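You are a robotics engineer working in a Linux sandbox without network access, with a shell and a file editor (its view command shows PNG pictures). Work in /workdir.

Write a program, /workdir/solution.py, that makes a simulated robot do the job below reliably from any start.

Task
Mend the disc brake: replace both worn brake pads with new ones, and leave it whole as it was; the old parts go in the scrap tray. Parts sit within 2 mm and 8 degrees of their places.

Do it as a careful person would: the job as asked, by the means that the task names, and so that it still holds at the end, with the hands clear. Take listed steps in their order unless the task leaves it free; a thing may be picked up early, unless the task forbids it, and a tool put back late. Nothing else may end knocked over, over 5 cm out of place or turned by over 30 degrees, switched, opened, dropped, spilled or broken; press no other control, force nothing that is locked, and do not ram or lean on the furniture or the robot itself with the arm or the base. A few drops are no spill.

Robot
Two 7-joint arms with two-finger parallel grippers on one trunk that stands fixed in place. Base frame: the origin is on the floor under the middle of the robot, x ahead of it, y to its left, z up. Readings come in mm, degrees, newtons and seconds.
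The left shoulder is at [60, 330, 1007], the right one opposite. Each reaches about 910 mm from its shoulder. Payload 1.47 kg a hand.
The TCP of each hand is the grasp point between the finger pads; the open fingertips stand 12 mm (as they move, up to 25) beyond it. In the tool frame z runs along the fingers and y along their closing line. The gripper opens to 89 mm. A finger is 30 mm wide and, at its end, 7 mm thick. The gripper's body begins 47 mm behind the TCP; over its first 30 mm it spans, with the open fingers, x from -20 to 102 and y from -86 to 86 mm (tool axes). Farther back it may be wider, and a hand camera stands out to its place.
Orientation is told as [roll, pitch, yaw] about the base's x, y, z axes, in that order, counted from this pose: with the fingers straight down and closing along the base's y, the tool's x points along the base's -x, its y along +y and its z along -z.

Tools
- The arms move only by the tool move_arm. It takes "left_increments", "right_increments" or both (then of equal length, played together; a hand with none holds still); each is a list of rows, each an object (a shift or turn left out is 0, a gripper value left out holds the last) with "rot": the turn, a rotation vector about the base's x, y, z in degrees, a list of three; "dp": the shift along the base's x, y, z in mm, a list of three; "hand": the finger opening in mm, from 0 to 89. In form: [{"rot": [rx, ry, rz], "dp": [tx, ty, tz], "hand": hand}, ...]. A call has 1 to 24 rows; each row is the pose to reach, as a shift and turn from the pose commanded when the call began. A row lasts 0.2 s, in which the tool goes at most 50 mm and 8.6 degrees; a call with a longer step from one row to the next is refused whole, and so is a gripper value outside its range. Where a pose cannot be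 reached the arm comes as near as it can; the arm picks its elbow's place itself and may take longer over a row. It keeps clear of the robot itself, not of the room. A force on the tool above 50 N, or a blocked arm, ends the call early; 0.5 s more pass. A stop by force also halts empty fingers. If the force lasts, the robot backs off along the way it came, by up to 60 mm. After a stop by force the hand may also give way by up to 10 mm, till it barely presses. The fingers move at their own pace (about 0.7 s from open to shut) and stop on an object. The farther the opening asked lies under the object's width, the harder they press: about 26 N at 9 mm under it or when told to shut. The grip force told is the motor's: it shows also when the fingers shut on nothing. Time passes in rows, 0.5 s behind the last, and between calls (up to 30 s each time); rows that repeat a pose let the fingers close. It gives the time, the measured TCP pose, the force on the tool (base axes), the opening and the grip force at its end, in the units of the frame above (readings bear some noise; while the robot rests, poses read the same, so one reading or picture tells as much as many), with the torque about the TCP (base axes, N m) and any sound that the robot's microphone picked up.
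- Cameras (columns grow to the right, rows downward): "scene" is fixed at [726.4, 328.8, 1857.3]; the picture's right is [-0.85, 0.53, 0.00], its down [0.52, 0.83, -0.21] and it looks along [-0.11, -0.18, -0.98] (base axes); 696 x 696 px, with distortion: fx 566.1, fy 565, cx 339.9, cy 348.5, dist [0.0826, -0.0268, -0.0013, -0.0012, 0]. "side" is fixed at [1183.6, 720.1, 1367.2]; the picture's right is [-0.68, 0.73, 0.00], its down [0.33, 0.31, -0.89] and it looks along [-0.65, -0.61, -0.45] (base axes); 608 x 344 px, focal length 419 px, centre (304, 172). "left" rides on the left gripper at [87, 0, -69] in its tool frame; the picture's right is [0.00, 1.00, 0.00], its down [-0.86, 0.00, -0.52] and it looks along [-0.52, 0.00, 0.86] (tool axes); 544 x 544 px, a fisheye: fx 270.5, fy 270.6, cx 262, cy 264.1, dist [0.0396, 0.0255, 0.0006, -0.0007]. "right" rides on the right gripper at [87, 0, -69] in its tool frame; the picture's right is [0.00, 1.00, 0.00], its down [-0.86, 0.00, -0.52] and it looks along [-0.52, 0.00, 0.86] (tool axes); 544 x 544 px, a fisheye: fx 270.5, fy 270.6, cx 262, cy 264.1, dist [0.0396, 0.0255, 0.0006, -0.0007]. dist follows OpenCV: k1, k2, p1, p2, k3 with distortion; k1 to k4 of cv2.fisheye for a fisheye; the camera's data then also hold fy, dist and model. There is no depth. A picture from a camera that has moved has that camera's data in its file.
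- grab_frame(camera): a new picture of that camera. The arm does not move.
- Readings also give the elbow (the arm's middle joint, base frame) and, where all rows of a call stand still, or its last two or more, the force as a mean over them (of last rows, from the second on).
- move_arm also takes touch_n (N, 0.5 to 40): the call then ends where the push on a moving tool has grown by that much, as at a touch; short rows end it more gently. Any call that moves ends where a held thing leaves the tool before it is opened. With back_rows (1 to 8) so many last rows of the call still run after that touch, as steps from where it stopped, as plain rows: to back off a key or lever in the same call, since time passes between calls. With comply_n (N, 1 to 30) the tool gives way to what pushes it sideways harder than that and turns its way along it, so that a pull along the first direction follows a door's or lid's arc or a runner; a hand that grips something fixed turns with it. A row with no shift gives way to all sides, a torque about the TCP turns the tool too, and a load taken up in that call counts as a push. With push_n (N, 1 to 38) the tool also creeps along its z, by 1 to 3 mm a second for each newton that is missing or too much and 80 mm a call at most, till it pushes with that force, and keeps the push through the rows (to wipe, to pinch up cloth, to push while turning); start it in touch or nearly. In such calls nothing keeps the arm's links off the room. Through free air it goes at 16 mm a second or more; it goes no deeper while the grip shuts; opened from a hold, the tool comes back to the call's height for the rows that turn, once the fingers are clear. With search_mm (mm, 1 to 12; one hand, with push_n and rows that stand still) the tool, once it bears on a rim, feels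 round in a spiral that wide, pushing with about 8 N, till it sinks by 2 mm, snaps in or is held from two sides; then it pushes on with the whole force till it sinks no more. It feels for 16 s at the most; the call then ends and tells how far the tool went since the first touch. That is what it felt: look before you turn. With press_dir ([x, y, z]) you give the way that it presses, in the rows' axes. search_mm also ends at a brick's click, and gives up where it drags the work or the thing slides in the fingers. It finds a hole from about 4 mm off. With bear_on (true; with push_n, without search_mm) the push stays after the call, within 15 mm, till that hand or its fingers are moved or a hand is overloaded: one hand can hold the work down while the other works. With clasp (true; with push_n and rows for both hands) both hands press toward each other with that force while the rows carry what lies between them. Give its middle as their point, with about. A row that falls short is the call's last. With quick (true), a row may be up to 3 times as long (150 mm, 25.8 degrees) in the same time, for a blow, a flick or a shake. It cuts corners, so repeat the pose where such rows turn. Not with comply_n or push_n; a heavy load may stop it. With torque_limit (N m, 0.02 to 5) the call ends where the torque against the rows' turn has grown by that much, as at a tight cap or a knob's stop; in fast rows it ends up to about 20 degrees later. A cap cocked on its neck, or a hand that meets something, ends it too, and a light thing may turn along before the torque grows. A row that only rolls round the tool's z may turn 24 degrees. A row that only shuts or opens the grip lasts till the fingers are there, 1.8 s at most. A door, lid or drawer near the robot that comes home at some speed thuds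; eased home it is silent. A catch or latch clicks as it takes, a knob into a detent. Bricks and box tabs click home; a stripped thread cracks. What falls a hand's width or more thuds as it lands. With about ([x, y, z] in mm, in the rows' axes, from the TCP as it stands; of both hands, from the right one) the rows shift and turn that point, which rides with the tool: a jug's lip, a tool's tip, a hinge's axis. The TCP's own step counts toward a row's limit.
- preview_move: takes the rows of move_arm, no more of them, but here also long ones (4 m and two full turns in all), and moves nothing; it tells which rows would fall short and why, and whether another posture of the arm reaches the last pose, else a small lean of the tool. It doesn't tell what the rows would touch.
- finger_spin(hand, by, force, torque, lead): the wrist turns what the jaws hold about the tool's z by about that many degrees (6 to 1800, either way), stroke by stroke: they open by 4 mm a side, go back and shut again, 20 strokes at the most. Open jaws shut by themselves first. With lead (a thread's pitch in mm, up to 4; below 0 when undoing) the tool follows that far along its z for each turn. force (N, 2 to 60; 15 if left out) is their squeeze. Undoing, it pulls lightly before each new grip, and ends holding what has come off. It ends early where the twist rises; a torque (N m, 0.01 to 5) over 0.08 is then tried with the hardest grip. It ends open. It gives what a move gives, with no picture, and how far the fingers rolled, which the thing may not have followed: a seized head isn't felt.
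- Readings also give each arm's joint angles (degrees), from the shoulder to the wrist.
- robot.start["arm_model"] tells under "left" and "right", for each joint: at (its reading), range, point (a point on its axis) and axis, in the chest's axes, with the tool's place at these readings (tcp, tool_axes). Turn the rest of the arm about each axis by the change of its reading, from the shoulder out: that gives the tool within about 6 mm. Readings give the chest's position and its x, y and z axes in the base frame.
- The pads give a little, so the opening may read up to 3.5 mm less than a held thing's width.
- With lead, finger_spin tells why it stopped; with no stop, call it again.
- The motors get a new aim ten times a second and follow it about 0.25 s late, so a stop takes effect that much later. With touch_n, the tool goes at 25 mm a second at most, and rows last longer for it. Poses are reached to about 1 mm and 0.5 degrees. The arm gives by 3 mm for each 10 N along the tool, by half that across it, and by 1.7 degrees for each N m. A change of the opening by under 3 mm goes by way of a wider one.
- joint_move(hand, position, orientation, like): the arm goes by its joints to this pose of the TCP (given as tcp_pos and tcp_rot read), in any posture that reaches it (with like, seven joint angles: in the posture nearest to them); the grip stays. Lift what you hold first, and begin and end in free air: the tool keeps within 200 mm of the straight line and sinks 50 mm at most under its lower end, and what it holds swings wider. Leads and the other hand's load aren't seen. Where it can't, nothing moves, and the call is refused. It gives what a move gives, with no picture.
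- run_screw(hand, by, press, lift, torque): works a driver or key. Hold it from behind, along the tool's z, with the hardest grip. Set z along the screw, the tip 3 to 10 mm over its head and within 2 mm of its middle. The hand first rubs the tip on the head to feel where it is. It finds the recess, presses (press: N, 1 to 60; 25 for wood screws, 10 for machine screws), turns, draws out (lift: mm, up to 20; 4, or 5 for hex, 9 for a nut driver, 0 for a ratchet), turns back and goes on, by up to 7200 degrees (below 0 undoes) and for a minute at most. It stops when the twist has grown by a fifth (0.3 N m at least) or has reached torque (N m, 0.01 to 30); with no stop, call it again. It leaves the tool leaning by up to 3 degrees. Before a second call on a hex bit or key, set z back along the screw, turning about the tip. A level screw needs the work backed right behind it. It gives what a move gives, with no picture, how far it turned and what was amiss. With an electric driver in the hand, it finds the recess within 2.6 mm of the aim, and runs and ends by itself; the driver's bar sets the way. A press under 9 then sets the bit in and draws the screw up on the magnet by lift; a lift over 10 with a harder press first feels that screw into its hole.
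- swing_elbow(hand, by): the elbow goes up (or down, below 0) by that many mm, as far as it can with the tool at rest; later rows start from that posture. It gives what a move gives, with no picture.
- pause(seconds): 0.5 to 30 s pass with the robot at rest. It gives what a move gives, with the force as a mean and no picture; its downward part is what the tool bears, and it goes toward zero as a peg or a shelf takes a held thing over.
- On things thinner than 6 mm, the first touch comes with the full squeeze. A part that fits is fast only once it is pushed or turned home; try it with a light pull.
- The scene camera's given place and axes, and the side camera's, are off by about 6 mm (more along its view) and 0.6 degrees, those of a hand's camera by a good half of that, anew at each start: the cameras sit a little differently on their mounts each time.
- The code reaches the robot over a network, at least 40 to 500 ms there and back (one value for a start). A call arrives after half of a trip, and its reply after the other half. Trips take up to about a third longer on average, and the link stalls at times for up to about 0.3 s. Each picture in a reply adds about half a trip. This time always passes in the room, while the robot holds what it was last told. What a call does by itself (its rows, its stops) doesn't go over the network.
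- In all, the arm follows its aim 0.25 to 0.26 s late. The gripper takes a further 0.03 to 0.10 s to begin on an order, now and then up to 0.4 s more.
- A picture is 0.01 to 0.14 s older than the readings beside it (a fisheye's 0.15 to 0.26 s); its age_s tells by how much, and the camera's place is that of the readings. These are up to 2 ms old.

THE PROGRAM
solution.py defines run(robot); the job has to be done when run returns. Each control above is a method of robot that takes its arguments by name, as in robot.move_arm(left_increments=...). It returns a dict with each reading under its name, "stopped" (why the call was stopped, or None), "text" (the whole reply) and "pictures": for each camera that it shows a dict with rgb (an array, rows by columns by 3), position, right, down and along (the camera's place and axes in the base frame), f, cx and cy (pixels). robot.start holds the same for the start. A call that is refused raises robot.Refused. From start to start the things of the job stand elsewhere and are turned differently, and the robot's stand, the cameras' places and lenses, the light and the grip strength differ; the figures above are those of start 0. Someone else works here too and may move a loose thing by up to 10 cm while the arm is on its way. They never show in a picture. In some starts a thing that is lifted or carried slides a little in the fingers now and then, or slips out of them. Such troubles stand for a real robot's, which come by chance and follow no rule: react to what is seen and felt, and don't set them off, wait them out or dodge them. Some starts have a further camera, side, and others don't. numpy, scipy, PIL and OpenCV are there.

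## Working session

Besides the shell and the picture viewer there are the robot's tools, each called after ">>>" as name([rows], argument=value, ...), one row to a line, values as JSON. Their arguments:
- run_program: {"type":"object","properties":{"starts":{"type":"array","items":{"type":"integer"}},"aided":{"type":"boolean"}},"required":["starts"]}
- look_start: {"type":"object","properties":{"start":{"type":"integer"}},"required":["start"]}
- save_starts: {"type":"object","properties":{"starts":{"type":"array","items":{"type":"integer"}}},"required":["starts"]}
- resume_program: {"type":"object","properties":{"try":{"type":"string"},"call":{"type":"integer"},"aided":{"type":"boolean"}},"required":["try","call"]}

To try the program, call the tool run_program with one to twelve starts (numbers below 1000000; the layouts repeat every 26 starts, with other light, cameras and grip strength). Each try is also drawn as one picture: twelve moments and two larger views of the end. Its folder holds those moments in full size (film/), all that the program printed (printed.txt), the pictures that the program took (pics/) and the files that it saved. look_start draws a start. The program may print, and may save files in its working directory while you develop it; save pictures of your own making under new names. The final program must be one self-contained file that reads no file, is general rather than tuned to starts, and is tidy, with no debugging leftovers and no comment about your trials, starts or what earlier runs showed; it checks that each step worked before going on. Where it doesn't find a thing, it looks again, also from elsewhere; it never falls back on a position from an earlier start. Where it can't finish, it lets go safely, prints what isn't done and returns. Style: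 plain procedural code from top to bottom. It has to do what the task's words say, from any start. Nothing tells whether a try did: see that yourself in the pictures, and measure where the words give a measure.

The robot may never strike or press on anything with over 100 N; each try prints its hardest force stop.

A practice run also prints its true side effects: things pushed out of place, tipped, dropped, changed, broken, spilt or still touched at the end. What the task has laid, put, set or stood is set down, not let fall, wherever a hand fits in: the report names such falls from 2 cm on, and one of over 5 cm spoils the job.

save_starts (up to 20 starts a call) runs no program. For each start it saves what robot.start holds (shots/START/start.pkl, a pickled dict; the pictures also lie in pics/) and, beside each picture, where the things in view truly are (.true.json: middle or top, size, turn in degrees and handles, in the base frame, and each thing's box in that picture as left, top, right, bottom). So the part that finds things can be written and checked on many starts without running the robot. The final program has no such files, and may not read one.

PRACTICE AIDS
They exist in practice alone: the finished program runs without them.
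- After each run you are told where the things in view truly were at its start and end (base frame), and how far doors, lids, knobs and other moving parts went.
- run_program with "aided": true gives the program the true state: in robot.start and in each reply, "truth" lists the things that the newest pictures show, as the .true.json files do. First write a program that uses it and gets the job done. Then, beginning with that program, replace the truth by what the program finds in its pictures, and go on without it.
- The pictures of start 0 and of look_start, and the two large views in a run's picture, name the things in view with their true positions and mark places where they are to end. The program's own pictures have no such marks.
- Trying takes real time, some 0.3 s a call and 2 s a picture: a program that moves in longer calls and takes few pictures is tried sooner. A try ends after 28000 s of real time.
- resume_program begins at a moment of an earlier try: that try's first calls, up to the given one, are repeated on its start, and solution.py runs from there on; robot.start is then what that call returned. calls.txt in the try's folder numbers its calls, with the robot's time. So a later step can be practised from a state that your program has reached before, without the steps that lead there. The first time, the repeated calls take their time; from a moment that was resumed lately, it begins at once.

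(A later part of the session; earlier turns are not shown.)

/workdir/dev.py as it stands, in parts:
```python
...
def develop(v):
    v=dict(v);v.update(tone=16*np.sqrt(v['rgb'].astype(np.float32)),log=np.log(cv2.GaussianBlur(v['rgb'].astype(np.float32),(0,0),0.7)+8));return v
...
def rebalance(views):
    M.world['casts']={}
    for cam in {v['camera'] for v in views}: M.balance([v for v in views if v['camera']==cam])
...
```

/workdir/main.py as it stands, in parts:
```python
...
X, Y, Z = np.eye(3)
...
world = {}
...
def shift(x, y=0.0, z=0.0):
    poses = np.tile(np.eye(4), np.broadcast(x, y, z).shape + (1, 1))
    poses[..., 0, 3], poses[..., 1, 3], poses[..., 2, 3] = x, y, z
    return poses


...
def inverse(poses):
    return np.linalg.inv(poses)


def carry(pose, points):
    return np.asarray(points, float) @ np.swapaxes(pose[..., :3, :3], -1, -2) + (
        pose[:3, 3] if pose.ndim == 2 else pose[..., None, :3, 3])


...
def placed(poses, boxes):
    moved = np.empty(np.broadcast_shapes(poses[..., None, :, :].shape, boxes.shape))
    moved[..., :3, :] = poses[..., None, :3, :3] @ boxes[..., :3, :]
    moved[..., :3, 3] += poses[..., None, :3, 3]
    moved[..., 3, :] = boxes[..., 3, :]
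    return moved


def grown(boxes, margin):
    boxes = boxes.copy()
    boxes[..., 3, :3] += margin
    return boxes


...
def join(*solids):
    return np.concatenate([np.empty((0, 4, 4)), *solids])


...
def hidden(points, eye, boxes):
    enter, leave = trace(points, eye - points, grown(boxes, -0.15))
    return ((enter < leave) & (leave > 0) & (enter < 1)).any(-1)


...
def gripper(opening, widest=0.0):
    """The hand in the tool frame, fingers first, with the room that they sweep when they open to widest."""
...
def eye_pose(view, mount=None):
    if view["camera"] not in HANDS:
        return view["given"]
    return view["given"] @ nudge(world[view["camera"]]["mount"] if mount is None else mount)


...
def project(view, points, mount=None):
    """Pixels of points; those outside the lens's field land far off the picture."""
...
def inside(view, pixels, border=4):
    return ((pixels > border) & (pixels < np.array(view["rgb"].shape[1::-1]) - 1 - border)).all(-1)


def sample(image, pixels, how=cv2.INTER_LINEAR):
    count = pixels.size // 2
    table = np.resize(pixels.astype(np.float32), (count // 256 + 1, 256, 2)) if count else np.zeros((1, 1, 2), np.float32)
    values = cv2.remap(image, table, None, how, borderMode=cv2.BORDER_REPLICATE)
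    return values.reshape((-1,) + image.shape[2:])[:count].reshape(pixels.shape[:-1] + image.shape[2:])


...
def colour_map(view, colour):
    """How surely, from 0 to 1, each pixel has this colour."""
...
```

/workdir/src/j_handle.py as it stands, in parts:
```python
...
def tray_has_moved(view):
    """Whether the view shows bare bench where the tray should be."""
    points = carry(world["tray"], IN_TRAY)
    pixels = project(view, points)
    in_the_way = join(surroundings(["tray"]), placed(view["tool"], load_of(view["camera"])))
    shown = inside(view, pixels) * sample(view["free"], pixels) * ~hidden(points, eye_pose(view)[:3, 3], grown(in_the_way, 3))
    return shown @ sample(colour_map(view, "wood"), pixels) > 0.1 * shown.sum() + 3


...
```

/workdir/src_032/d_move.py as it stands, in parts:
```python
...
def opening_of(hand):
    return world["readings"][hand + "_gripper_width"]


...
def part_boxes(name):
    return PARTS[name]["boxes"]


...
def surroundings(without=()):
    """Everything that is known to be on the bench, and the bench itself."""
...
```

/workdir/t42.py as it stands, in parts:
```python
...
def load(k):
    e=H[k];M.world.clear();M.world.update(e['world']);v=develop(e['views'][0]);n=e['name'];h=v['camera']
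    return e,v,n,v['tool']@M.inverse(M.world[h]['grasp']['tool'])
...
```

```bash
cd /workdir; cat src/d_move.py src/h_parts.py
```

```text
# ---------------------------------------------------------------- moving

DOWNWARD = np.diag([-1.0, 1.0, -1.0, 1.0])
FREE_AIR = 10.0


def tool_pose(hand):
    pose = shift(*world["readings"][hand + "_tcp_pos"])
    pose[:3, :3] = Rotation.from_euler("xyz", world["readings"][hand + "_tcp_rot"], degrees=True).as_matrix()
    return pose @ DOWNWARD


def opening_of(hand):
    return world["readings"][hand + "_gripper_width"]


def joints_of(hand):
    return np.array(world["readings"][hand + "_joint angles"], float)


def whole_arm(hand):
    return join(arm_boxes(hand, joints_of(hand)[None])[0], placed(tool_pose(hand), gripper(opening_of(hand))))


def part_boxes(name):
    return PARTS[name]["boxes"]


def holder_of(name):
    return next((hand for hand in HANDS if world[hand]["holds"] == name), None)


def surroundings(without=()):
    """Everything that is known to be on the bench, and the bench itself."""
    things = [placed(world[name], boxes) for name, boxes in FURNITURE.items()
              if world.get(name) is not None and name not in without]
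    things += [placed(pose, part_boxes(name)) for name, pose in world["parts"].items()
               if name not in without and not holder_of(name)]
    return join(solid((-2000, 2000, -2000, 2000, 0, world["bench"])), *things)


def no_go(without=()):
    """What a travelling arm keeps clear of: the known things, the trunk, and the layer in which unknown things may lie."""
    layer = solid((200, 2000, -2000, 2000, 0, world["bench"] + (CLUTTER if world["surveyed"] else TALLEST)))
    return join(surroundings(without), placed(world["chest"], TRUNK), layer)


def other_hand(hand):
    return HANDS[1 - HANDS.index(hand)]


def obstacles(hand):
    return join(no_go(), grown(whole_arm(other_hand(hand)), 25))


def load_of(hand):
    """The hand and what it holds, in the tool frame."""
    name = world[hand]["holds"]
    return join(gripper(opening_of(hand)), placed(inverse(world[hand]["grasp"]["tool"]), part_boxes(name)) if name else join())


def slide(hand, target, step=25.0, opening=None, rest=2, **options):
    """Move the tool straight to the target, step mm a row, and rest there. True if nothing stopped it."""
    while True:
        start = world[hand]["aim"]
        offset, twist = difference(start, target)
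        count = int(max(1, np.ceil(length(offset) / step), np.ceil(length(twist) / 5)))
        shares = (np.minimum(np.arange(1, count + rest + 1), count) / count)[:24]
        rows = [{"dp": (share * offset).tolist(), "rot": (share * twist).tolist()} for share in shares]
        if opening is not None:
            rows = [dict(row, hand=float(opening)) for row in rows]
        world["readings"] = world["robot"].move_arm(**{hand + "_increments": rows}, **options)
        world["snapped"] |= "snap" in world["readings"]["text"]
        stopped, share = world["readings"]["stopped"], shares[-1]
        if stopped:
            share = np.clip(difference(start, tool_pose(hand))[0] @ offset / (offset @ offset + 1e-9), 0, share)
        world[hand]["aim"] = shift(*start[:3, 3] + share * offset) @ turn(share * twist) @ shift(*-start[:3, 3]) @ start
        if stopped and "row's line" not in stopped:
            world[hand]["aim"] = tool_pose(hand)
        if stopped or share == 1:
            return not stopped


def set_opening(hand, opening):
    slide(hand, world[hand]["aim"], opening=opening, rest=1)


def hop_is_free(hand, start, end, load, fences, bow):
    joints = np.linspace(start, end, int(np.abs(end - start) @ [0.9, 0.9, 0.5, 0.7, 0.4, 0.4, 0.2]) + 3)
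    path = tool_at(hand, joints)[:, :3, 3]
    if length(path - np.linspace(path[0], path[-1], len(path))).max() > bow or path[:, 2].min() < min(path[[0, -1], 2]) - 30:
        return False
    return all(arm_clearance(hand, some, load, fixed, FREE_AIR + 1).min() >= margin
               for some in (joints[::5], joints) for fixed, margin in fences)


def off_work_area(points):
    """How far the points lie beyond the fixtures toward the bench's near edges."""
    return length(np.maximum([-140, -160] - carry(inverse(world["brake"]), points)[:, :2], 0))


def route(hand, goal, bow=120):
    """Postures that lead to the goal posture through free air, low and within bow of straight lines; or None.

    What is close at the start or the goal may come no closer. A load is kept over the bench round the fixtures, as far as it can be.
    """
    start, load, fixed = joints_of(hand), load_of(hand), obstacles(hand)
    gaps = np.array([arm_clearance(hand, np.array([start, goal]), load, box[None]).min() for box in fixed]) - 1.5
    fences = [(fixed[gaps >= FREE_AIR], FREE_AIR)] + [(box[None], gap) for box, gap in zip(fixed, gaps) if gap < FREE_AIR]
    share, rise, inward, sideways = combinations((0, 0.33, 0.67, 1), (0, 25, 55, 100, 160, 230, 300), (0, 90), (0, -90, 90))
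    seeds = start + share[:, None] * (goal - start)
    tools = tool_at(hand, seeds)
    outward = unit((tools[:, :3, 3] - world[hand]["points"][0]) * [1, 1, 0])
    offsets = rise[:, None] * Z - inward[:, None] * outward + sideways[:, None] * np.cross(Z, outward)
    vias, reached = solve(hand, shift(*offsets.T) @ tools, seeds, 10)
    nodes = np.vstack([start, goal, vias[reached & (arm_clearance(hand, vias, load, fixed) > FREE_AIR + 3)]])
    places = tool_at(hand, nodes)[:, :3, 3]
    costs = length(places[:, None] - places) + np.abs(nodes[:, None] - nodes).max(2) / 2 + 60
    if world[hand]["holds"]:
        costs += 3 * off_work_area(places)
    free = set()
    for _ in range(1500):
        before = dijkstra(costs, indices=1, return_predecessors=True)[1]
        if before[0] < 0:
            break
        path = [0]
        while path[-1] != 1:
            path.append(before[path[-1]])
        for a, b in zip(path, path[1:]):
            if (a, b) not in free and not hop_is_free(hand, nodes[a], nodes[b], load, fences, bow):
                costs[a, b] = costs[b, a] = np.inf
                break
            free.add((a, b))
        else:
            return nodes[path[1:]]
    return None


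def hop(hand, joints, aim=None, halvings=3):
    """Go straight to the posture by the joints; a long or refused move is made in halves."""
    start, aim = joints_of(hand), tool_at(hand, joints[None])[0] if aim is None else aim
    angles = Rotation.from_matrix((aim @ DOWNWARD)[:3, :3]).as_euler("xyz", degrees=True)
    if np.abs(joints - start).max() < 160:
        try:
            reply = world["readings"] = world["robot"].joint_move(hand=hand, position=aim[:3, 3].tolist(),
                                                                  orientation=angles.tolist(), like=joints.tolist())
            world[hand]["aim"] = tool_pose(hand) if reply["stopped"] else aim
            if reply["stopped"]:
                raise Trouble("the %s arm was stopped on its way: %s" % (hand, reply["stopped"]))
            return
        except world["robot"].Refused as refusal:
            if halvings <= 0:
                raise Trouble("the %s arm refused a move: %s" % (hand, refusal))
    hop(hand, (start + joints) / 2, None, halvings - 1)
    hop(hand, joints, aim, halvings - 1)


def travel(hand, goal, pose=None):
    """Bring the arm to the goal posture, whose tool pose may be given more exactly."""
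    path = route(hand, goal, 35) if world[hand]["holds"] else None
    path = route(hand, goal) if path is None else path
    if path is None:
        raise Trouble("there is no free way for the %s arm" % hand)
    for joints in path[:-1]:
        hop(hand, joints)
    hop(hand, goal, pose)


def stand_by(hand):
    """Bring the hand up beside its shoulder, out of the other's way."""
    side = np.sign(world[hand]["points"][0, 1])
    pose = shift(*world[hand]["points"][0] + [230, 110 * side, 0]) @ turn(Z, 60 * side) @ DOWNWARD
    pose[2, 3] = world["bench"] + TALLEST + 100
    travel(hand, postures(hand, pose[None])[0][0])



# ---------------------------------------------------------------- finding the loose parts

CHANCE = np.random.default_rng(1)


def middle_of(name):
    """The middle of the part's coloured portion."""
    boxes = part_boxes(name)[:PARTS[name]["coloured"]]
    return ((boxes[:, :3, 3] - boxes[:, 3, :3]).min(0) + (boxes[:, :3, 3] + boxes[:, 3, :3]).max(0)) / 2


def alike(name):
    """The other things of the part's colour."""
    colour = PARTS[name]["colour"]
    return join(placed(world["tray"], TRAY) if colour == "yellow" else join(),
                *[placed(pose, part_boxes(other)) for other, pose in world["parts"].items()
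                  if other != name and PARTS[other]["colour"] == colour])


def colour_shares(view, colour, pixels, blur):
    """How surely the pixels show a part of this colour. Black tells nothing, nor dull blue in front of the blue stand."""
    def shares(shade):
        return sample(cv2.GaussianBlur(colour_map(view, shade), (0, 0), blur), pixels)

    if colour != "blue":
        return np.maximum(shares(colour), shares("black") / 2)
    on_stand = covers(view, pixels, grown(placed(world["brake"], STAND), 0.7)) & ~covers(view, pixels, placed(world["brake"], CALIPER))
    return np.maximum(shares("blue"), shares("dull blue") * np.where(on_stand, 0.35, 1))


def lines_of_sight(name, views, middle, spacing):
    """Rays round the middle: origins, directions, free lengths and how much each speaks for the part (-1 to 1)."""
    grid = combinations(*[np.arange(-40, 40, spacing)] * 2).T
    grid, lines = grid[length(grid) < 40], []
    for view in views:
        eye = eye_pose(view)[:3, 3]
        across = unit(np.cross(middle - eye, view["given"][:3, 1]))
        points = middle + grid @ [across, unit(np.cross(middle - eye, across))]
        pixels, directions = project(view, points), unit(points - eye)
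        shares = colour_shares(view, PARTS[name]["colour"], pixels, 0.4 * spacing * view["f"] / length(middle - eye))
        enter, leave = trace(eye, directions, grown(surroundings([name]), -0.5))
        free = np.where((enter < leave) & (enter > 0), enter, 2000).min(1, initial=2000)
        weights = (2 * shares - 1) * inside(view, pixels) * sample(view["free"], pixels) * spacing ** 2
        weights[covers(view, pixels, grown(alike(name), 0.5))] = 0
        lines.append(np.c_[np.tile(eye, (len(grid), 1)), directions, free, weights])
    return np.concatenate(lines)


def agreement(name, poses, lines):
    """For each pose of the part, the summed say of the rays that meet its coloured faces, and the most it could be."""
    totals, coloured = [], PARTS[name]["coloured"]
    for some in np.array_split(poses, len(poses) * len(lines) // 30000 + 1):
        enter, leave = trace(carry(inverse(some), lines[:, :3]), lines[:, 3:6] @ some[:, :3, :3], part_boxes(name))
        depths = np.where(enter < leave, enter, np.inf)
        met = depths[..., :coloured].min(2) < np.minimum(lines[:, 6], depths[..., coloured:].min(2, initial=np.inf))
        totals.append([met @ lines[:, 7], met @ (lines[:, 7] != 0).astype(float) * np.abs(lines[:, 7]).max()])
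    return np.concatenate(totals, 1)


def shows(name, view, pose):
    """How well, from -1 to 1, a view bears out that the part has this pose; 0 if it can't tell."""
    total, most = agreement(name, pose[None], lines_of_sight(name, [view], carry(pose, middle_of(name)), 1.5))[:, 0]
    return total / max(most, 60)


def polish(name, views, lines, frame, mounting, leeway, values=np.zeros(6)):
    """Move the frame, by about its leeway in the three shifts and turns, till the mounted part's edges fit the views.

    The shape may swell a little, as blur makes it do. Returns the change, starting from values, and its quality, 1 being good.
    """
    def model(values):
        return placed(frame @ nudge(values[:-1] @ free) @ mounting, grown(PARTS[name]["looks"], values[-1]))

    free = np.eye(6)[leeway > 0]
    values, share = fit_edges(views, model, np.append(free @ values, 0), np.append(free @ leeway, 0.15) ** -2.0, surroundings([name]))
    total, most = agreement(name, frame[None] @ nudge(values[:-1] @ free) @ mounting, lines)[:, 0]
    return values[:-1] @ free, share * max(total, 0) / max(most, 100) / PARTS[name]["clear"]


def jostle(freedom, *shape):
    return CHANCE.normal(size=shape + (6,)) * [1, 1, 1, 3, 3, 3] * freedom


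def match_colour(name, frames, mounting, freedom, doubt, coarse, fine):
    """The few frames, near those given, in which the mounted part agrees best with the coarse and then the fine rays.

    The frames vary by the three shifts and turns that freedom marks; doubt tells, in mm, how far poses are from likely ones.
    """
    scores = agreement(name, frames @ mounting, coarse)[0]
    for keep, spread, lines in ((80, 3, coarse), (60, 3, coarse), (40, 2, coarse), (30, 1.5, coarse),
                                (16, 1, fine), (10, 0.7, fine), (8, 0.5, fine), (6, 0.3, fine)):
        steps = jostle(freedom, keep, 24) * spread * (np.arange(24) > 0)[:, None]
        trials = (frames[np.argsort(-scores)[:keep], None] @ nudge(steps)).reshape(-1, 4, 4)
        scores = (agreement(name, trials @ mounting, lines)[0] / (1 + 0.02 / spread * doubt(trials @ mounting))).reshape(keep, 24)
        frames, scores = trials[24 * np.arange(keep) + scores.argmax(1)], scores.max(1)
    return frames[np.argsort(-scores)]


def coarse_and_fine(name, views, middle):
    return [lines_of_sight(name, views, middle, share * PARTS[name]["grain"]) for share in (2, 1)]


def locate(name, views, near):
    """The pose of a part that covers a point and rests on something or sits in a seat, and how well it fits the views."""
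    def unrest(poses):
        return np.maximum(np.abs(clearance(placed(poses, part_boxes(name)), others)) - 0.7, 0)

    def settle(frame):
        change, quality = polish(name, views, fine, frame, centring, np.repeat([1.0, 2.0], 3))
        frame = frame @ nudge(change)
        if name == "pin":
            frame = frame @ turn(X, np.degrees(np.arctan2(-frame[2, 1], frame[2, 2])))
        seated = seat_at(name, frame @ centring)["place"] in ("brake", "rack")
        return frame, quality * 1.15 if seated else quality / (1 + 0.1 * unrest(frame[None] @ centring)[0])

    others, centring, (coarse, fine) = surroundings([name]), shift(*-middle_of(name)), coarse_and_fine(name, views, near)
    frames = shift(*(near + CHANCE.normal(0, 3, (5000, 3))).T)
    frames[:, :3, :3] = Rotation.from_quat(CHANCE.normal(size=(5000, 4))).as_matrix()
    frames = frames @ shift(*(CHANCE.uniform(-0.9, 0.9, (5000, 3)) * part_boxes(name)[0, 3, :3]).T)
    if name in world["parts"] and length(carry(world["parts"][name], middle_of(name)) - near) < 20:
        frames[0] = world["parts"][name] @ inverse(centring)
    frames = join(frames[:1], match_colour(name, frames, centring, 1, unrest, coarse, fine))
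    if name == "pin":
        frames = join(frames, shift(*frames[1, :3, 3]) @ turn(Z, range(0, 360, 10)) @ turn(Y, 5))
    fits = [settle(frame) for frame in frames]
    flipped = max(fits, key=lambda fit: fit[1])[0] @ turn(np.eye(3), 180) @ nudge(3 * jostle(1, 200, 3))
    fits += [settle(frame) for frame in match_colour(name, flipped.reshape(-1, 4, 4), centring, 1, unrest, coarse, fine)]
    for _ in range(6):
        fits.append(settle(max(fits, key=lambda fit: fit[1])[0] @ nudge(jostle(1))))
    frame, quality = max(fits, key=lambda fit: fit[1])
    return frame @ centring, quality


def slip_seen(name, view, pivot, mounting):
    """The shift and turn about the pivot, between the fingers, by which a held part has left its place.

    One view tells little of shifts along its line of sight, so slips are taken to be as small as it allows.
    """
    def doubt(poses):
        return length(carry(inverse(pivot) @ poses @ inverse(mounting), [[0, 0, 0]])[:, 0] * [1, 1, 0.3]) / 2

    leeway = np.array([0, 1, 3, 0, 0, 0] if name == "pin" else [0.8, 0.7, 3, 0, 3, 0])
    coarse, fine = coarse_and_fine(name, [view], carry(pivot @ mounting, middle_of(name)))
    slips = CHANCE.normal(size=(900, 6)) * leeway * [3, 1, 1.5, 1, 7, 1]
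    frames = match_colour(name, pivot @ nudge(slips), mounting, leeway > 0, doubt, coarse, fine)
    fits = [polish(name, [view], fine, pivot, mounting, leeway + np.abs(slip) * [0.3, 0, 0.6, 0, 1, 0] * (leeway > 0), slip)
            for slip in [np.zeros(6), *np.hstack(difference(np.eye(4), inverse(pivot) @ frames))]]
    slip, quality = max(fits, key=lambda fit: fit[1])
    return (quality > 0.33) * (slip if quality > 1.2 * fits[0][1] else fits[0][0])


def likeliest_place(name, views, centre, reach, rejected=()):
    """The point within reach of the centre at which the views agree best on the part's colour, or None."""
    steps, heights = np.arange(-reach, reach, 4.0), np.array([4.0, 14, 26, 44, 100])
    points = combinations(heights + world["bench"], steps + centre[0], steps + centre[1]).T[:, [1, 2, 0]].reshape(len(heights), -1, 3)
    votes, voters = np.zeros((2,) + points.shape[:2])
    for view in views:
        eye, pixels = eye_pose(view)[:3, 3], project(view, points)
        weights = inside(view, pixels) * sample(view["free"], pixels) * 250 / length(points - eye)
        weights[:3] *= ~hidden(points[1], eye, surroundings([name]))
        shares = sample(colour_map(view, PARTS[name]["colour"]), pixels)
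        shares[shares > 0] *= ~covers(view, pixels[shares > 0], grown(alike(name), 3))
        votes, voters = votes + weights * shares, voters + weights
    blur = part_boxes(name)[0, 3, 1] / 8 * np.array([0, 1, 1])
    votes, voters = (gaussian_filter(values.reshape(len(heights), len(steps), -1), blur).ravel() for values in (votes, voters))
    points = points.reshape(-1, 3)
    scores = votes / (voters + 0.3) - length(points - centre) / 3000
    for height, thing, span in ((44, "rack", 160), (100, "brake", 55)):
        scores[(points[:, 2] == world["bench"] + height) & (length((points - world[thing][:3, 3])[:, :2]) > span)] = 0
    for point in rejected:
        scores[length((points - point)[:, :2]) < 25] = 0
    return points[scores.argmax()] if scores.max() > 0.08 else None
```

```bash
cd /workdir; cat src/i_plan.py
```

```text
# ---------------------------------------------------------------- planning grasps and seats

FINGER_GAP, STEEP, CHANGE_OF_HANDS = 3.5, -0.35, 3.0
ESCAPES = np.array(sorted([distance * unit(Z + lean * turn(Z, yaw)[:3, 0]) for distance in (15, 25, 40, 60, 85)
                           for lean, yaw in [(0, 0)] + [(0.7, yaw) for yaw in range(0, 360, 45)]],
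                          key=lambda escape: escape[2] + 2 * length(escape[:2])))


def loose_seat(pose, place, cost=0.0):
    return dict(pose=pose, place=place, out=8 * Z, steps=None, cost=cost)


def fixture_seats(name, place):
    """The part's seats in the brake or the rack. The spacer fits either way round, but should stay as it was."""
    poses, out, steps, entered, push = SEATS[place, PARTS[name]["kind"]]
    axes = world[place][:3, :3]
    return [dict(pose=world[place] @ pose, place=place, out=axes @ out, steps=np.array(steps) @ axes.T, entered=entered, push=push,
                 cost=20.0 * rank * ((name, place) == ("spacer", "brake"))) for rank, pose in enumerate(poses)]


def seat_at(name, pose):
    """Where a part with this pose is: in a seat of a fixture, though maybe not home, or loose."""
    for seat in fixture_seats(name, "brake") + fixture_seats(name, "rack"):
        offset, twist = difference(seat["pose"], pose)
        rise = offset @ unit(seat["out"])
        if length(offset - rise * unit(seat["out"])) < 5 and rise < 0.8 * length(seat["out"]) and length(twist) < 15:
            return dict(seat, home=seat["pose"], pose=pose, rise=rise)
    in_tray = np.abs(carry(inverse(world["tray"]) @ pose, middle_of(name))) < TRAY[0, 3, :3] + [-6, -6, 28]
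    return loose_seat(pose, "tray" if in_tray.all() else "bench")


def seat_of(name):
    return seat_at(name, world["parts"][name])


def lying(name, spot, lean, yaw, attitude=np.eye(4)):
    """The part's poses, leant and turned from the attitude, with its lowest corner at the spot's level."""
    poses = turn(Z, yaw) @ turn(Y, lean) @ attitude @ shift(*-middle_of(name))
    return spot @ shift(0.0, 0.0, -heights(placed(poses, part_boxes(name)))[0].min(-1)) @ poses


def tray_seats(name):
    """Ways to lay the part in the tray; the flatter it lies when let go, the better."""
    x, y, lean, yaw = combinations((-26, 0, 26), (-11, 0, 11), (-90, -75, -60, -45, -25, 25, 45, 60, 72), range(0, 360, 45))
    poses = lying(name, world["tray"] @ shift(x, y, 4.0), lean, yaw)
    walls = join(placed(world["tray"], TRAY[1:]), surroundings([name, "tray"])[1:])
    gaps = clearance(placed(poses, part_boxes(name)), walls, 6)
    costs = 8 * np.cos(np.radians(lean)) ** 3 + 4 / np.maximum(gaps, 0.1) + 2 * (x == 0)
    return [loose_seat(pose, "tray", cost) for pose, cost in zip(poses[gaps > 2], costs[gaps > 2])]


def bare_places(name):
    """A few roomy places for the part on bare bench near the rack, a little different each time."""
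    places = carry(world["rack"], combinations(range(-150, 151, 30), range(-30, 211, 30), [0]).T + CHANCE.uniform(-8, 8, 3) * [1, 1, 0])
    ground = places[:, None] + spots(12, (-42, 42, -42, 42, 0, 0))
    wood, seen = np.zeros((2,) + ground.shape[:2])
    for view in world["survey"]:
        pixels = project(view, ground)
        shown = inside(view, pixels) * sample(view["free"], pixels) * ~hidden(ground, eye_pose(view)[:3, 3], surroundings())
        wood, seen = wood + shown * sample(colour_map(view, "wood"), pixels), seen + shown
    room = clearance(placed(shift(*places.T), solid((0, 0, 0, 0, 5, 150))), surroundings([name])[1:], 90)
    room *= (wood / (seen + 0.1)).mean(1) > 0.7
    chosen = []
    while room.max() > 40 and len(chosen) < 6:
        chosen.append(places[room.argmax()])
        room[length(places - chosen[-1]) < 50] = 0
    return chosen


def bench_seats(name):
    leans, yaws = combinations(PARTS[name]["rests"], np.arange(0, 360, 30) + CHANCE.uniform(0, 30))
    return [loose_seat(pose, "bench") for place in bare_places(name) for pose in lying(name, shift(*place), leans, yaws)]


def toppling_seats(name):
    """Ways to stand the part on bare bench, tilted from its present attitude, so that it falls over when let go."""
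    leans, yaws, headings = CHANCE.uniform([20, 0, 0], [60, 360, 360], (40, 3)).T
    attitudes = turn(Z, headings) @ shift(*-world["parts"][name][:3, 3]) @ world["parts"][name]
    return [loose_seat(pose, "bench", (60 - lean) / 5) for place in bare_places(name)[:3]
            for pose, lean in zip(lying(name, shift(*place + 8 * Z), leans, yaws, attitudes), leans)]


def free_seats(name, place):
    if place not in ("brake", "rack"):
        return {"tray": tray_seats, "bench": bench_seats, "topple": toppling_seats}[place](name)
    in_the_way = [placed(pose, part_boxes(other)) for other, pose in world["parts"].items() if other != name
                  and (PARTS[other]["kind"] == PARTS[name]["kind"] or seat_of(other)["place"] != "brake")]
    return [seat for seat in fixture_seats(name, place) if clearance(
        placed(shift(*np.outer(seat["out"], [0, 0.5, 1])) @ seat["pose"], part_boxes(name)), join(*in_the_way)).min() > 1.5]


def hand_at(tools, width, opening):
    """The room that the hand takes as it shuts from the opening on the width; its body counts as bulkier than it is."""
    boxes = gripper(width, opening)
    boxes[8:] = grown(boxes[8:], world["margin"] / 4)
    return placed(tools, boxes)


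def make_grasps(tools, width, opening, costs):
    """Records of the tool's pose and the hand's room in the part's frame, the fingers' two widths and the cost."""
    boxes = hand_at(tools, width, opening)
    grasps = np.zeros(len(tools), [("tool", float, (4, 4)), ("room", float, boxes.shape[1:]),
                                   ("width", float), ("opening", float), ("cost", float)])
    for field, values in zip(grasps.dtype.names, (tools, boxes, width, opening, costs)):
        grasps[field] = values
    return grasps


def grasp_choices(hand, name, poses, skew=0.0):
    """Ways to grip the part from above in any of the poses, square to its faces or by chance up to skew degrees off.

    A scant hold costs, and so does a poor sight of the end that leads.
    """
    part, choices = PARTS[name], []
    table = combinations(range(-180, 180, 15), (0, 180), part["bites"], (-10, -7, -3.5, 0, 3.5, 7, 10))
    for rank, grip in enumerate(part["grips"]):
        tilt, flip, bite, aside = np.tile(table, 6) if skew else table
        frame, (depth, half, height) = np.vstack([grip[:3], [0, 0, 0, 1]]), grip[3, :3]
        tip, opening = tip_length(2 * half), 2 * half + 2 * FINGER_GAP + skew / 3
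        askew = CHANCE.uniform(-1, 1, (len(tilt), 3)) * [skew, min(skew, 7), skew]
        tools = frame @ turn(Y, tilt) @ turn(askew) @ shift(aside, 0.0, tip - bite) @ turn(Z, flip) @ DOWNWARD
        costs = np.sqrt(rank) + np.abs(aside) / 25 + np.maximum(8 - bite, 0) / 10 + length(askew[:, ::2]) / 4
        downward = (np.unique(poses[:, 2, :3].round(2), axis=0) @ tools[:, :3, 2].T < STEEP).any(0)
        tools, costs = tools[downward], costs[downward]
        local = carry(inverse(tools) @ frame, spots(1.5, *[(-depth, depth, y, y, -height, height) for y in (-half, half)]))
        cover = (np.abs(local[..., 0]) < np.where(local[..., 2] < tip - 2.5, 15, 12.5)) & (local[..., 2] < tip)
        cover = np.min([side.mean(1) for side in np.split(cover, 2, 1)], 0)
        tools, costs = tools[cover > 0.5], (costs + 9 * (1 - cover))[cover > 0.5]
        eyes = carry(tools, world[hand]["lens"][None])[:, 0]
        costs += np.maximum(8 - angle_between(frame[:3, 3] - eyes, part["lead"] - eyes), 0) / 3
        usable = clearance(placed(tools, gripper(opening - 4, opening)[:6]), part["boxes"], 2) > 0.8
        choices.append(make_grasps(tools[usable], 2 * half, opening, costs[usable]))
    return np.concatenate(choices)


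def between_fingers(way, tool):
    """The way without its share along the fingers' closing line."""
    return way - tool[..., :3, 1] * (way * tool[..., :3, 1]).sum(-1, keepdims=True)


def holding_costs(hand, name, seats, grasps):
    """For each seat and grasp, the cost of holding the part there and drawing it out; infinite if that can't be done."""
    fixed, costs = surroundings([name]), np.full((len(seats), len(grasps)), np.inf)
    poses, outs = (np.array([seat[key] for seat in seats]).reshape(shape) for key, shape in (("pose", (-1, 4, 4)), ("out", (-1, 3))))
    pairs = np.argwhere(poses[:, 2, :3] @ grasps["tool"][:, :3, 2].T < STEEP)
    for some in np.array_split(pairs, len(pairs) // 2000 + 1):
        s, g = some.T
        gaps = np.full(len(s), np.inf)
        for share, things in ((0, fixed[:1]), (0, fixed), (1, fixed), (0.5, fixed), (0.2, fixed)):
            ways = between_fingers(outs[s], poses[s] @ grasps["tool"][g])
            gaps = np.minimum(gaps, clearance(placed(shift(*share * ways.T) @ poses[s], grasps["room"][g]), things, 5))
            s, g, gaps = s[gaps > 0.3], g[gaps > 0.3], gaps[gaps > 0.3]
        if len(s):
            tools = poses[s] @ grasps["tool"][g]
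            joints, reached = postures(hand, tools)
            reached &= solve(hand, shift(*(outs[s] + ESCAPES[0]).T) @ tools, joints, 5)[1]
            arm_gaps = clearance(arm_boxes(hand, joints), no_go([name]), 40)
            lean = angle_between(tools[:, :3, 2], -Z) / 45
            cost = (3 / (gaps + 0.3) + 20 / np.maximum(arm_gaps, 1) + lean ** 2 + lean ** 6 / 2
                    + 8 / (np.maximum(limit_margin(hand, joints), 0) + 4))
            costs[s, g] = np.where(reached & (arm_gaps > world["margin"] + 4), cost, np.inf)
    return costs


def way_out(hand, name, seat, grasp):
    """The tool's poses from the seat to free air, with or without the part, and the posture at their end; or None."""
    fixed, held = surroundings([name]), placed(inverse(grasp["tool"]), part_boxes(name))
    home, opened = seat["pose"] @ grasp["tool"], gripper(grasp["opening"])
    start = shift(*between_fingers(seat["out"], home)) @ home
    ends = shift(*ESCAPES.T) @ start
    joints, free = solve(hand, ends, np.repeat(postures(hand, start[None])[0], len(ends), 0), 8)
    left_behind = placed(seat["pose"], part_boxes(name))
    free &= arm_clearance(hand, joints, join(hand_at(np.eye(4), grasp["width"], grasp["opening"]), held), no_go([name])) > 6 + world["margin"] / 2
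    free &= clearance(placed(ends, opened), left_behind) > FREE_AIR + 1
    drawn_out = placed(shift(*np.outer(start[:3, 3] - home[:3, 3], [0, 0.3, 0.6, 1])) @ home, held)
    gaps = clearance(drawn_out, fixed)
    free &= seat["steps"] is not None or gaps.min() > min(gaps[0], 0) - 1
    for share in (0.05, 0.11, 0.18, 0.26, 0.36, 0.5, 0.7):
        tools = shift(*share * ESCAPES.T) @ start
        free &= clearance(hand_at(tools, grasp["width"], grasp["opening"]), fixed) > 1
        free &= clearance(placed(tools, held), fixed) > min(gaps[-1], 3) - 0.5
        free &= clearance(placed(tools, opened), left_behind) > 0.8
    if not free.any():
        return None
    return dict(hand=hand, seat=seat, grasp=grasp, poses=[home, start, ends[free.argmax()]], joints=joints[free.argmax()])


def best_transfer(hand, name, seats, grasps, whim):
    """The cheapest way to take the part with one of the grasps (None if it is held), the way to a seat, and their cost; or None."""
    held = holder_of(name)
    costs = np.zeros(1) if held else grasps["cost"] + holding_costs(hand, name, [seat_of(name)], grasps)[0]
    costs += whim * CHANCE.random(len(grasps)) + CHANGE_OF_HANDS * (hand != world["hand"])
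    usable = np.argsort(costs)[:min(np.isfinite(costs).sum(), 20000 // (len(seats) + 1))]
    grasps, table = grasps[usable], holding_costs(hand, name, seats, grasps[usable]) + costs[usable]
    table += (np.array([seat["cost"] for seat in seats]) + whim * CHANCE.random(len(seats)))[:, None]
    for _ in range(40):
        if not np.isfinite(table).any():
            break
        s, g = np.unravel_index(table.argmin(), table.shape)
        taking = None if held else way_out(hand, name, seat_of(name), grasps[g])
        putting = way_out(hand, name, seats[s], grasps[g])
        if "path" in seats[s] and clearance(placed(seats[s]["path"], grasps["room"][g]), surroundings([name])).min() < 0.3:
            putting = None
        if putting and (held or taking):
            return taking, putting, table[s, g]
        table[s if held or taking else slice(None), g] = np.inf
    return None


def with_onward_costs(name, seats, goals):
    """The seats, each with the cost added of going on from it to one of the goals; a high one where no hand can do that."""
    onward, goals = np.full(len(seats), 60.0), sorted(goals, key=lambda goal: goal["cost"] + 20 * CHANCE.random())[:20]
    for hand in HANDS:
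        grasps = grasp_choices(hand, name, np.array([goal["pose"] for goal in goals]).reshape(-1, 4, 4))
        costs = holding_costs(hand, name, goals, grasps) + np.array([goal["cost"] for goal in goals])[:, None]
        costs = grasps["cost"] + costs.min(0, initial=np.inf) + CHANGE_OF_HANDS * (hand != world["hand"])
        usable = CHANCE.permutation(np.nonzero(np.isfinite(costs))[0])[:2500]
        table = holding_costs(hand, name, seats, grasps[usable]) + costs[usable]
        for s in np.nonzero(table.min(1, initial=np.inf) < onward)[0]:
            if way_out(hand, name, seats[s], grasps[usable[table[s].argmin()]]):
                onward[s] = table[s].min()
    return [dict(seat, cost=seat["cost"] + cost) for seat, cost in zip(seats, onward)]


def drag_seats(name, goals):
    """Poses to which a part that lies low can slide; the more room they give and the nearer a cheap goal, the better."""
    pose, fixed = world["parts"][name], surroundings([name])[1:]
    level = heights(placed(pose, part_boxes(name)))[0].min()
    heading, distance = combinations(range(0, 360, 20), (15, 30, 50, 75))
    paths = shift(*(turn(Z, heading)[:, :3, 0] * distance[:, None]).T[..., None] * np.linspace(0, 1, 16)) @ pose
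    gaps = clearance(placed(paths.reshape(-1, 4, 4), part_boxes(name)), fixed).reshape(paths.shape[:2])
    middles = carry(paths[:, -1], middle_of(name)[None])[:, 0]
    taller = fixed[heights(fixed)[1] > level + 2]
    room = clearance(placed(shift(*middles.T), solid((0, 0, 0, 0, -50, 150))), taller, 40)
    to_go = np.min([np.full(len(middles), 100)] + [goal["cost"] + length(middles - goal["pose"][:3, 3]) / 6 for goal in goals], 0)
    costs = to_go - room / 3 + distance / 20 + off_work_area(middles) / 2
    free = (gaps.min(1) > min(gaps[0, 0], 0) - 0.7) & (level < world["bench"] + 20)
    return [dict(loose_seat(path[-1], "bench", cost), path=path) for path, cost in zip(paths[free], costs[free])]


def fingertip_presses(name):
    """Ways to set a corner of the shut fingers on the part, right above its middle, in the form of grasps."""
    pose = world["parts"][name]
    above, boxes = carry(pose, middle_of(name)) + 60 * Z, placed(pose, part_boxes(name))
    enter, leave = trace(above[None], -Z, boxes)
    yaw, lean, roll = combinations(range(0, 360, 20), range(-66, 67, 11), (-30, -15, 0, 15, 30))
    tools = turn(Z, yaw) @ turn(Y, lean) @ turn(X, roll) @ DOWNWARD
    lowest = np.c_[-np.sign(tools[:, 2, :2].round(3)) * [12.5, 7], np.full(len(tools), tip_length(0))]
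    tools = shift(*above - enter[enter < leave].min(initial=60) * Z) @ tools @ shift(*-lowest.T)
    usable = clearance(placed(shift(0, 0, 1) @ tools, gripper(0)[:6]), boxes) > 0
    return make_grasps(inverse(pose) @ tools[usable], 0.0, 0.0, np.abs(roll[usable]) / 15)


def first_transfer(name, place, options, whim):
    """The cheaper hand's ways for the first option, a station and a skew of the grip, that can be carried out; or None."""
    holder, seats = holder_of(name), {}
    for station, skew in options:
        if station not in seats:
            seats[station] = drag_seats(name, seats["bench"]) if station == "drag" else free_seats(name, station)
            if holder:
                fitting = np.isfinite(holding_costs(holder, name, seats[station], world[holder]["grasp"][None]))
                seats[station] = list(itertools.compress(seats[station], fitting))
            if station in ("bench", "drag"):
                goals = seats["bench"] if station == "drag" else free_seats(name, "tray" if place == "tray" else "rack")
                seats[station] = with_onward_costs(name, seats[station], goals)
        transfers = []
        for hand in [holder] if holder else HANDS:
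            grasps = (world[hand]["grasp"][None] if holder else fingertip_presses(name) if station == "drag"
                      else grasp_choices(hand, name, world["parts"][name][None], skew))
            transfers.append(best_transfer(hand, name, seats[station], grasps, whim))
        if any(transfers):
            return min(filter(None, transfers), key=lambda transfer: transfer[2])[:2]
    return None


def next_transfer(name, place, whim):
    """The ways for the part's next move toward the place: straight there, or else to the rack or bench for a new grip.

    The brake is served from the rack alone, where the part stands square. A hold that fails three times is given up. A part
    that lies awkwardly is gripped askew, stood on the bench so that it falls over, or dragged clear; if need be, with less
    room to spare. The greater the whim, the more chance has a say, so that what has failed is not simply repeated.
    """
    holder, now = holder_of(name), seat_of(name)["place"]
    stations = {"brake": ["rack", "bench"], "rack": ["rack", "bench"], "tray": ["tray", "bench"], "bench": ["bench"]}[place]
    if place == "brake" and not holder and now in ("brake", "rack"):
        stations = ["brake", "rack", "bench"] if now == "brake" else ["brake", "bench"]
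    if holder and world[holder]["tries"] >= 3:
        stations = ["bench"]
    awkward = [("topple", 0)] if holder else [("bench", 10), ("bench", 18), ("topple", 0), ("topple", 12), ("topple", 25), ("topple", 25)]
    options = [(station, 0) for station in stations] + awkward
    if not holder and now in ("bench", "tray"):
        options.insert(len(stations) if CHANCE.random() < whim / 8 else -1, ("drag", 0))
    for margin in (FREE_AIR, 0.0):
        world["margin"] = margin
        ways = first_transfer(name, place, options, whim)
        if ways:
            return ways
    raise Trouble("there is no way to move the %s" % name)
```

```bash
cd /workdir; python3 - <<'E'
p='src/d_move.py';s=open(p).read()
old=s[s.index('def load_of'):s.index('def slide')]
new='''def held_by(hand):
    """What the hand holds, in the tool frame."""
    name = world[hand]["holds"]
    return placed(inverse(world[hand]["grasp"]["tool"]), part_boxes(name)) if name else join()


def load_of(hand):
    return join(gripper(opening_of(hand)), held_by(hand))


'''
s=s.replace(old,new);open(p,'w').write(s)
p='src/j_handle.py';s=open(p).read()
s=s.replace('placed(view["tool"], load_of(view["camera"])))','view["robot"], placed(view["tool"], held_by(view["camera"])))');open(p,'w').write(s)
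E
./mk.sh
cat > t72.py <<'E'
from dev import *
import sys,time
rng=np.random.default_rng(0)
def moved(view,P):
    W=M.world
    points = M.carry(W["tray"], P)
    pixels = M.project(view, points)
    in_the_way = M.join(M.surroundings(["tray"]), view['robot'],M.placed(view["tool"], M.held_by(view["camera"])))
    shown = M.inside(view, pixels) * M.sample(view["free"], pixels) * ~M.hidden(points, M.eye_pose(view)[:3, 3], M.grown(in_the_way, 3))
    return shown @ M.sample(M.colour_map(view, "wood"), pixels), shown@M.sample(M.colour_map(view, "yellow"), pixels),shown.sum()
for f in sorted(glob.glob('runs/03[012]_start*/log.pkl'))[int(sys.argv[1])::2]:
    run=f.split('/')[1];s=int(run.split('start')[1])
    L=pickle.load(open(f,'rb'))
    M.world.clear();M.world.update(L['world']);W=M.world
    S=[develop(v) for v in L['survey']]
    if not S: continue
    rebalance(S);casts=dict(W['casts'])
    R=[];Y=[];D=[]
    for i,e in enumerate(L['log']):
        if e['kind']=='shows' or (e['kind']=='hold' and 'worn' not in e['name']): continue
        M.world.clear();M.world.update(e['world'])
        if not M.world['casts']: M.world['casts']=casts
        for v in e['views']:
            v=develop(v)
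            a,y,n=moved(v,M.IN_TRAY)
            R.append(((a-3)/(n+1e-3) if n>5 else 0,a,n,i,e['kind']))
            Y.append(((n-y-3)/(n+1e-3) if n>5 else 0,n-y,n,i,e['kind']))
            if e['kind']=='hold' and np.linalg.norm((v['tool'][:3,3]-W['tray'][:3,3])[:2])<90:
                T=W['tray'];d=[]
                for dist in (15,25,50,90):
                    c=0
                    for k in range(8):
                        W['tray']=M.shift(dist*np.cos(k*np.pi/4),dist*np.sin(k*np.pi/4))@T
                        c+=M.tray_has_moved(v)
                    d.append(int(c))
                W['tray']=T;D.append(d)
    R.sort(reverse=True);Y.sort(reverse=True)
    print(run,' | '.join('%.2f %.0f/%d %d %s'%r for r in R[:2]),'Y',' | '.join('%.2f %.0f/%d %d %s'%r for r in Y[:2]),D[:3],flush=True)
E
export OMP_NUM_THREADS=1; (python3 t72.py 0 > out/tr0.txt &  python3 t72.py 1 > out/tr1.txt; wait); sort out/tr0.txt out/tr1.txt
```

```text
030_start127 0.10 8/52 1 locate | 0.09 12/101 0 locate Y 0.27 22/72 3 locate | 0.23 36/142 9 locate [[5, 5, 7, 7], [4, 5, 7, 8]]
030_start129 0.02 7/191 11 hold | 0.01 4/150 15 locate Y 0.23 27/103 15 locate | 0.20 33/149 12 locate [[4, 7, 8, 8], [4, 6, 8, 8]]
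030_start130 0.00 0/0 28 locate | 0.00 0/0 25 locate Y 0.19 31/145 13 locate | 0.17 25/127 13 locate [[3, 4, 6, 6], [0, 4, 8, 7]]
030_start131 0.00 0/3 37 locate | 0.00 0/3 36 locate Y 0.12 5/16 15 locate | 0.12 15/104 27 locate [[3, 7, 8, 7]]
030_start132 0.03 8/159 9 locate | 0.01 5/169 7 locate Y 0.25 30/108 11 locate | 0.20 27/122 11 locate [[3, 5, 5, 6], [5, 7, 8, 8]]
030_start133 0.04 9/154 16 locate | 0.03 8/154 25 locate Y 0.20 34/156 10 locate | 0.20 34/156 9 locate [[4, 6, 7, 7], [5, 6, 7, 7]]
030_start134 0.02 5/110 25 locate | 0.00 3/117 19 locate Y 0.19 16/71 22 locate | 0.17 28/153 19 locate [[5, 5, 5, 6], [1, 5, 6, 6]]
030_start135 0.08 12/119 16 hold | 0.02 6/138 17 locate Y 0.29 15/40 44 locate | 0.25 33/119 16 hold [[6, 8, 8, 8], [6, 6, 8, 8]]
030_start136 0.01 5/163 23 locate | 0.01 5/162 14 locate Y 0.22 14/52 8 hold | 0.18 30/150 11 locate [[3, 5, 5, 6], [0, 3, 5, 5], [0, 3, 5, 5]]
030_start137 0.00 0/0 23 locate | 0.00 0/0 23 locate Y 0.26 17/53 14 hold | 0.16 28/163 20 locate [[3, 4, 5, 6], [0, 3, 5, 5], [7, 7, 8, 8]]
030_start138 0.01 5/148 10 locate | 0.01 4/159 10 locate Y 0.66 11/12 22 locate | 0.16 28/159 10 locate [[4, 8, 8, 7], [6, 8, 8, 8]]
030_start144 0.13 14/87 22 locate | 0.03 9/172 13 locate Y 0.22 23/87 22 locate | 0.20 26/119 13 locate [[4, 8, 8, 7], [7, 8, 8, 7]]
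031_start139 0.03 7/132 29 locate | 0.02 7/191 11 hold Y 0.86 87/98 14 hold | 0.22 36/152 18 locate [[4, 5, 7, 8], [4, 6, 8, 8], [4, 7, 7, 8]]
031_start140 0.02 6/126 9 locate | 0.00 3/164 21 locate Y 0.27 37/126 9 locate | 0.13 24/156 9 locate [[4, 7, 8, 7], [7, 8, 8, 8]]
031_start141 0.05 11/155 14 locate | 0.01 5/185 12 locate Y 0.24 40/155 14 locate | 0.17 29/152 14 locate [[5, 7, 7, 7], [3, 6, 8, 8]]
031_start142 0.03 7/157 21 locate | 0.02 4/56 8 hold Y 0.23 16/56 8 hold | 0.22 35/145 12 locate [[3, 5, 6, 7], [7, 8, 8, 6]]
031_start143 0.00 0/0 25 locate | 0.00 0/0 25 locate Y 0.21 31/131 10 locate | 0.19 33/159 13 locate [[4, 5, 8, 6], [6, 8, 8, 6]]
031_start145 0.07 10/108 12 locate | 0.03 7/129 21 locate Y 0.34 39/108 12 locate | 0.24 34/129 21 locate [[3, 5, 7, 6], [7, 8, 8, 7]]
031_start146 0.00 3/114 23 locate | 0.00 0/4 0 locate Y 0.31 38/114 23 locate | 0.23 36/143 11 locate [[3, 5, 6, 7], [5, 7, 8, 8]]
031_start147 0.00 0/1 1 locate | 0.00 0/0 26 locate Y 0.21 28/119 23 locate | 0.18 13/54 10 hold [[3, 5, 7, 6], [3, 8, 8, 7], [3, 8, 8, 7]]
031_start148 0.01 5/132 17 locate | 0.00 0/0 29 locate Y 0.23 34/132 17 locate | 0.12 22/159 17 locate [[4, 8, 8, 8], [6, 8, 8, 7]]
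031_start149 0.03 8/151 12 locate | 0.03 8/151 11 locate Y 0.19 32/151 12 locate | 0.19 32/151 11 locate [[3, 5, 6, 6], [5, 7, 8, 8]]
031_start150 0.03 6/97 21 locate | 0.00 3/163 12 locate Y 0.20 22/97 21 locate | 0.12 18/120 9 locate [[3, 6, 8, 7], [7, 8, 8, 7]]
031_start151 0.03 7/127 12 locate | 0.03 7/153 27 locate Y 0.28 39/127 12 locate | 0.20 34/155 12 locate [[4, 8, 8, 8], [4, 8, 8, 7]]
032_start152 0.01 5/186 8 locate | 0.00 0/1 6 locate Y 0.21 23/95 16 locate | 0.21 23/95 25 locate [[5, 7, 8, 8], [3, 5, 6, 8]]
032_start153 0.09 8/51 1 locate | 0.05 8/88 1 locate Y 0.27 40/137 9 locate | 0.21 30/127 34 locate [[5, 6, 7, 7], [4, 5, 7, 8]]
032_start154 0.02 6/158 9 locate | 0.00 4/151 9 locate Y 0.26 45/158 9 locate | 0.24 39/151 9 locate [[3, 5, 6, 7], [7, 8, 8, 8]]
032_start155 0.02 7/191 11 hold | 0.01 4/90 19 locate Y 0.18 31/151 12 locate | 0.18 20/90 19 locate [[4, 8, 8, 7], [4, 7, 8, 8]]
032_start156 0.00 4/186 7 locate | 0.00 0/1 27 locate Y 0.28 34/109 33 locate | 0.17 28/145 9 locate [[3, 4, 6, 6], [0, 4, 7, 7]]
032_start157 0.00 3/154 15 locate | 0.00 0/0 24 locate Y 0.18 29/142 15 locate | 0.18 30/154 15 locate [[3, 7, 8, 7], [7, 8, 8, 7]]
032_start158 0.05 11/162 9 locate | 0.03 8/160 9 locate Y 0.27 31/102 11 locate | 0.26 46/162 9 locate [[3, 5, 6, 6], [5, 7, 8, 8]]
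032_start159 0.04 10/153 9 locate | 0.04 9/148 34 locate Y 0.22 37/153 9 locate | 0.22 35/148 34 locate [[5, 6, 7, 7], [3, 5, 7, 8]]
032_start160 0.02 6/152 15 locate | 0.02 5/122 15 locate Y 0.21 35/152 15 locate | 0.20 30/138 15 locate [[5, 5, 5, 6], [5, 7, 8, 8]]
032_start161 0.45 29/58 12 hold | 0.44 29/59 13 hold Y 0.50 53/101 28 locate | 0.45 29/58 12 hold [[8, 8, 8, 8], [8, 8, 8, 8], [8, 8, 8, 8]]
032_start162 0.01 4/110 27 locate | 0.01 4/110 26 locate Y 0.23 28/110 27 locate | 0.23 28/110 26 locate [[3, 5, 6, 6], [3, 5, 6, 6], [3, 6, 8, 8]]
032_start163 0.00 0/0 21 locate | 0.00 0/0 21 locate Y 0.18 29/148 15 locate | 0.17 27/136 18 locate [[3, 4, 5, 6], [4, 5, 8, 8]]
```

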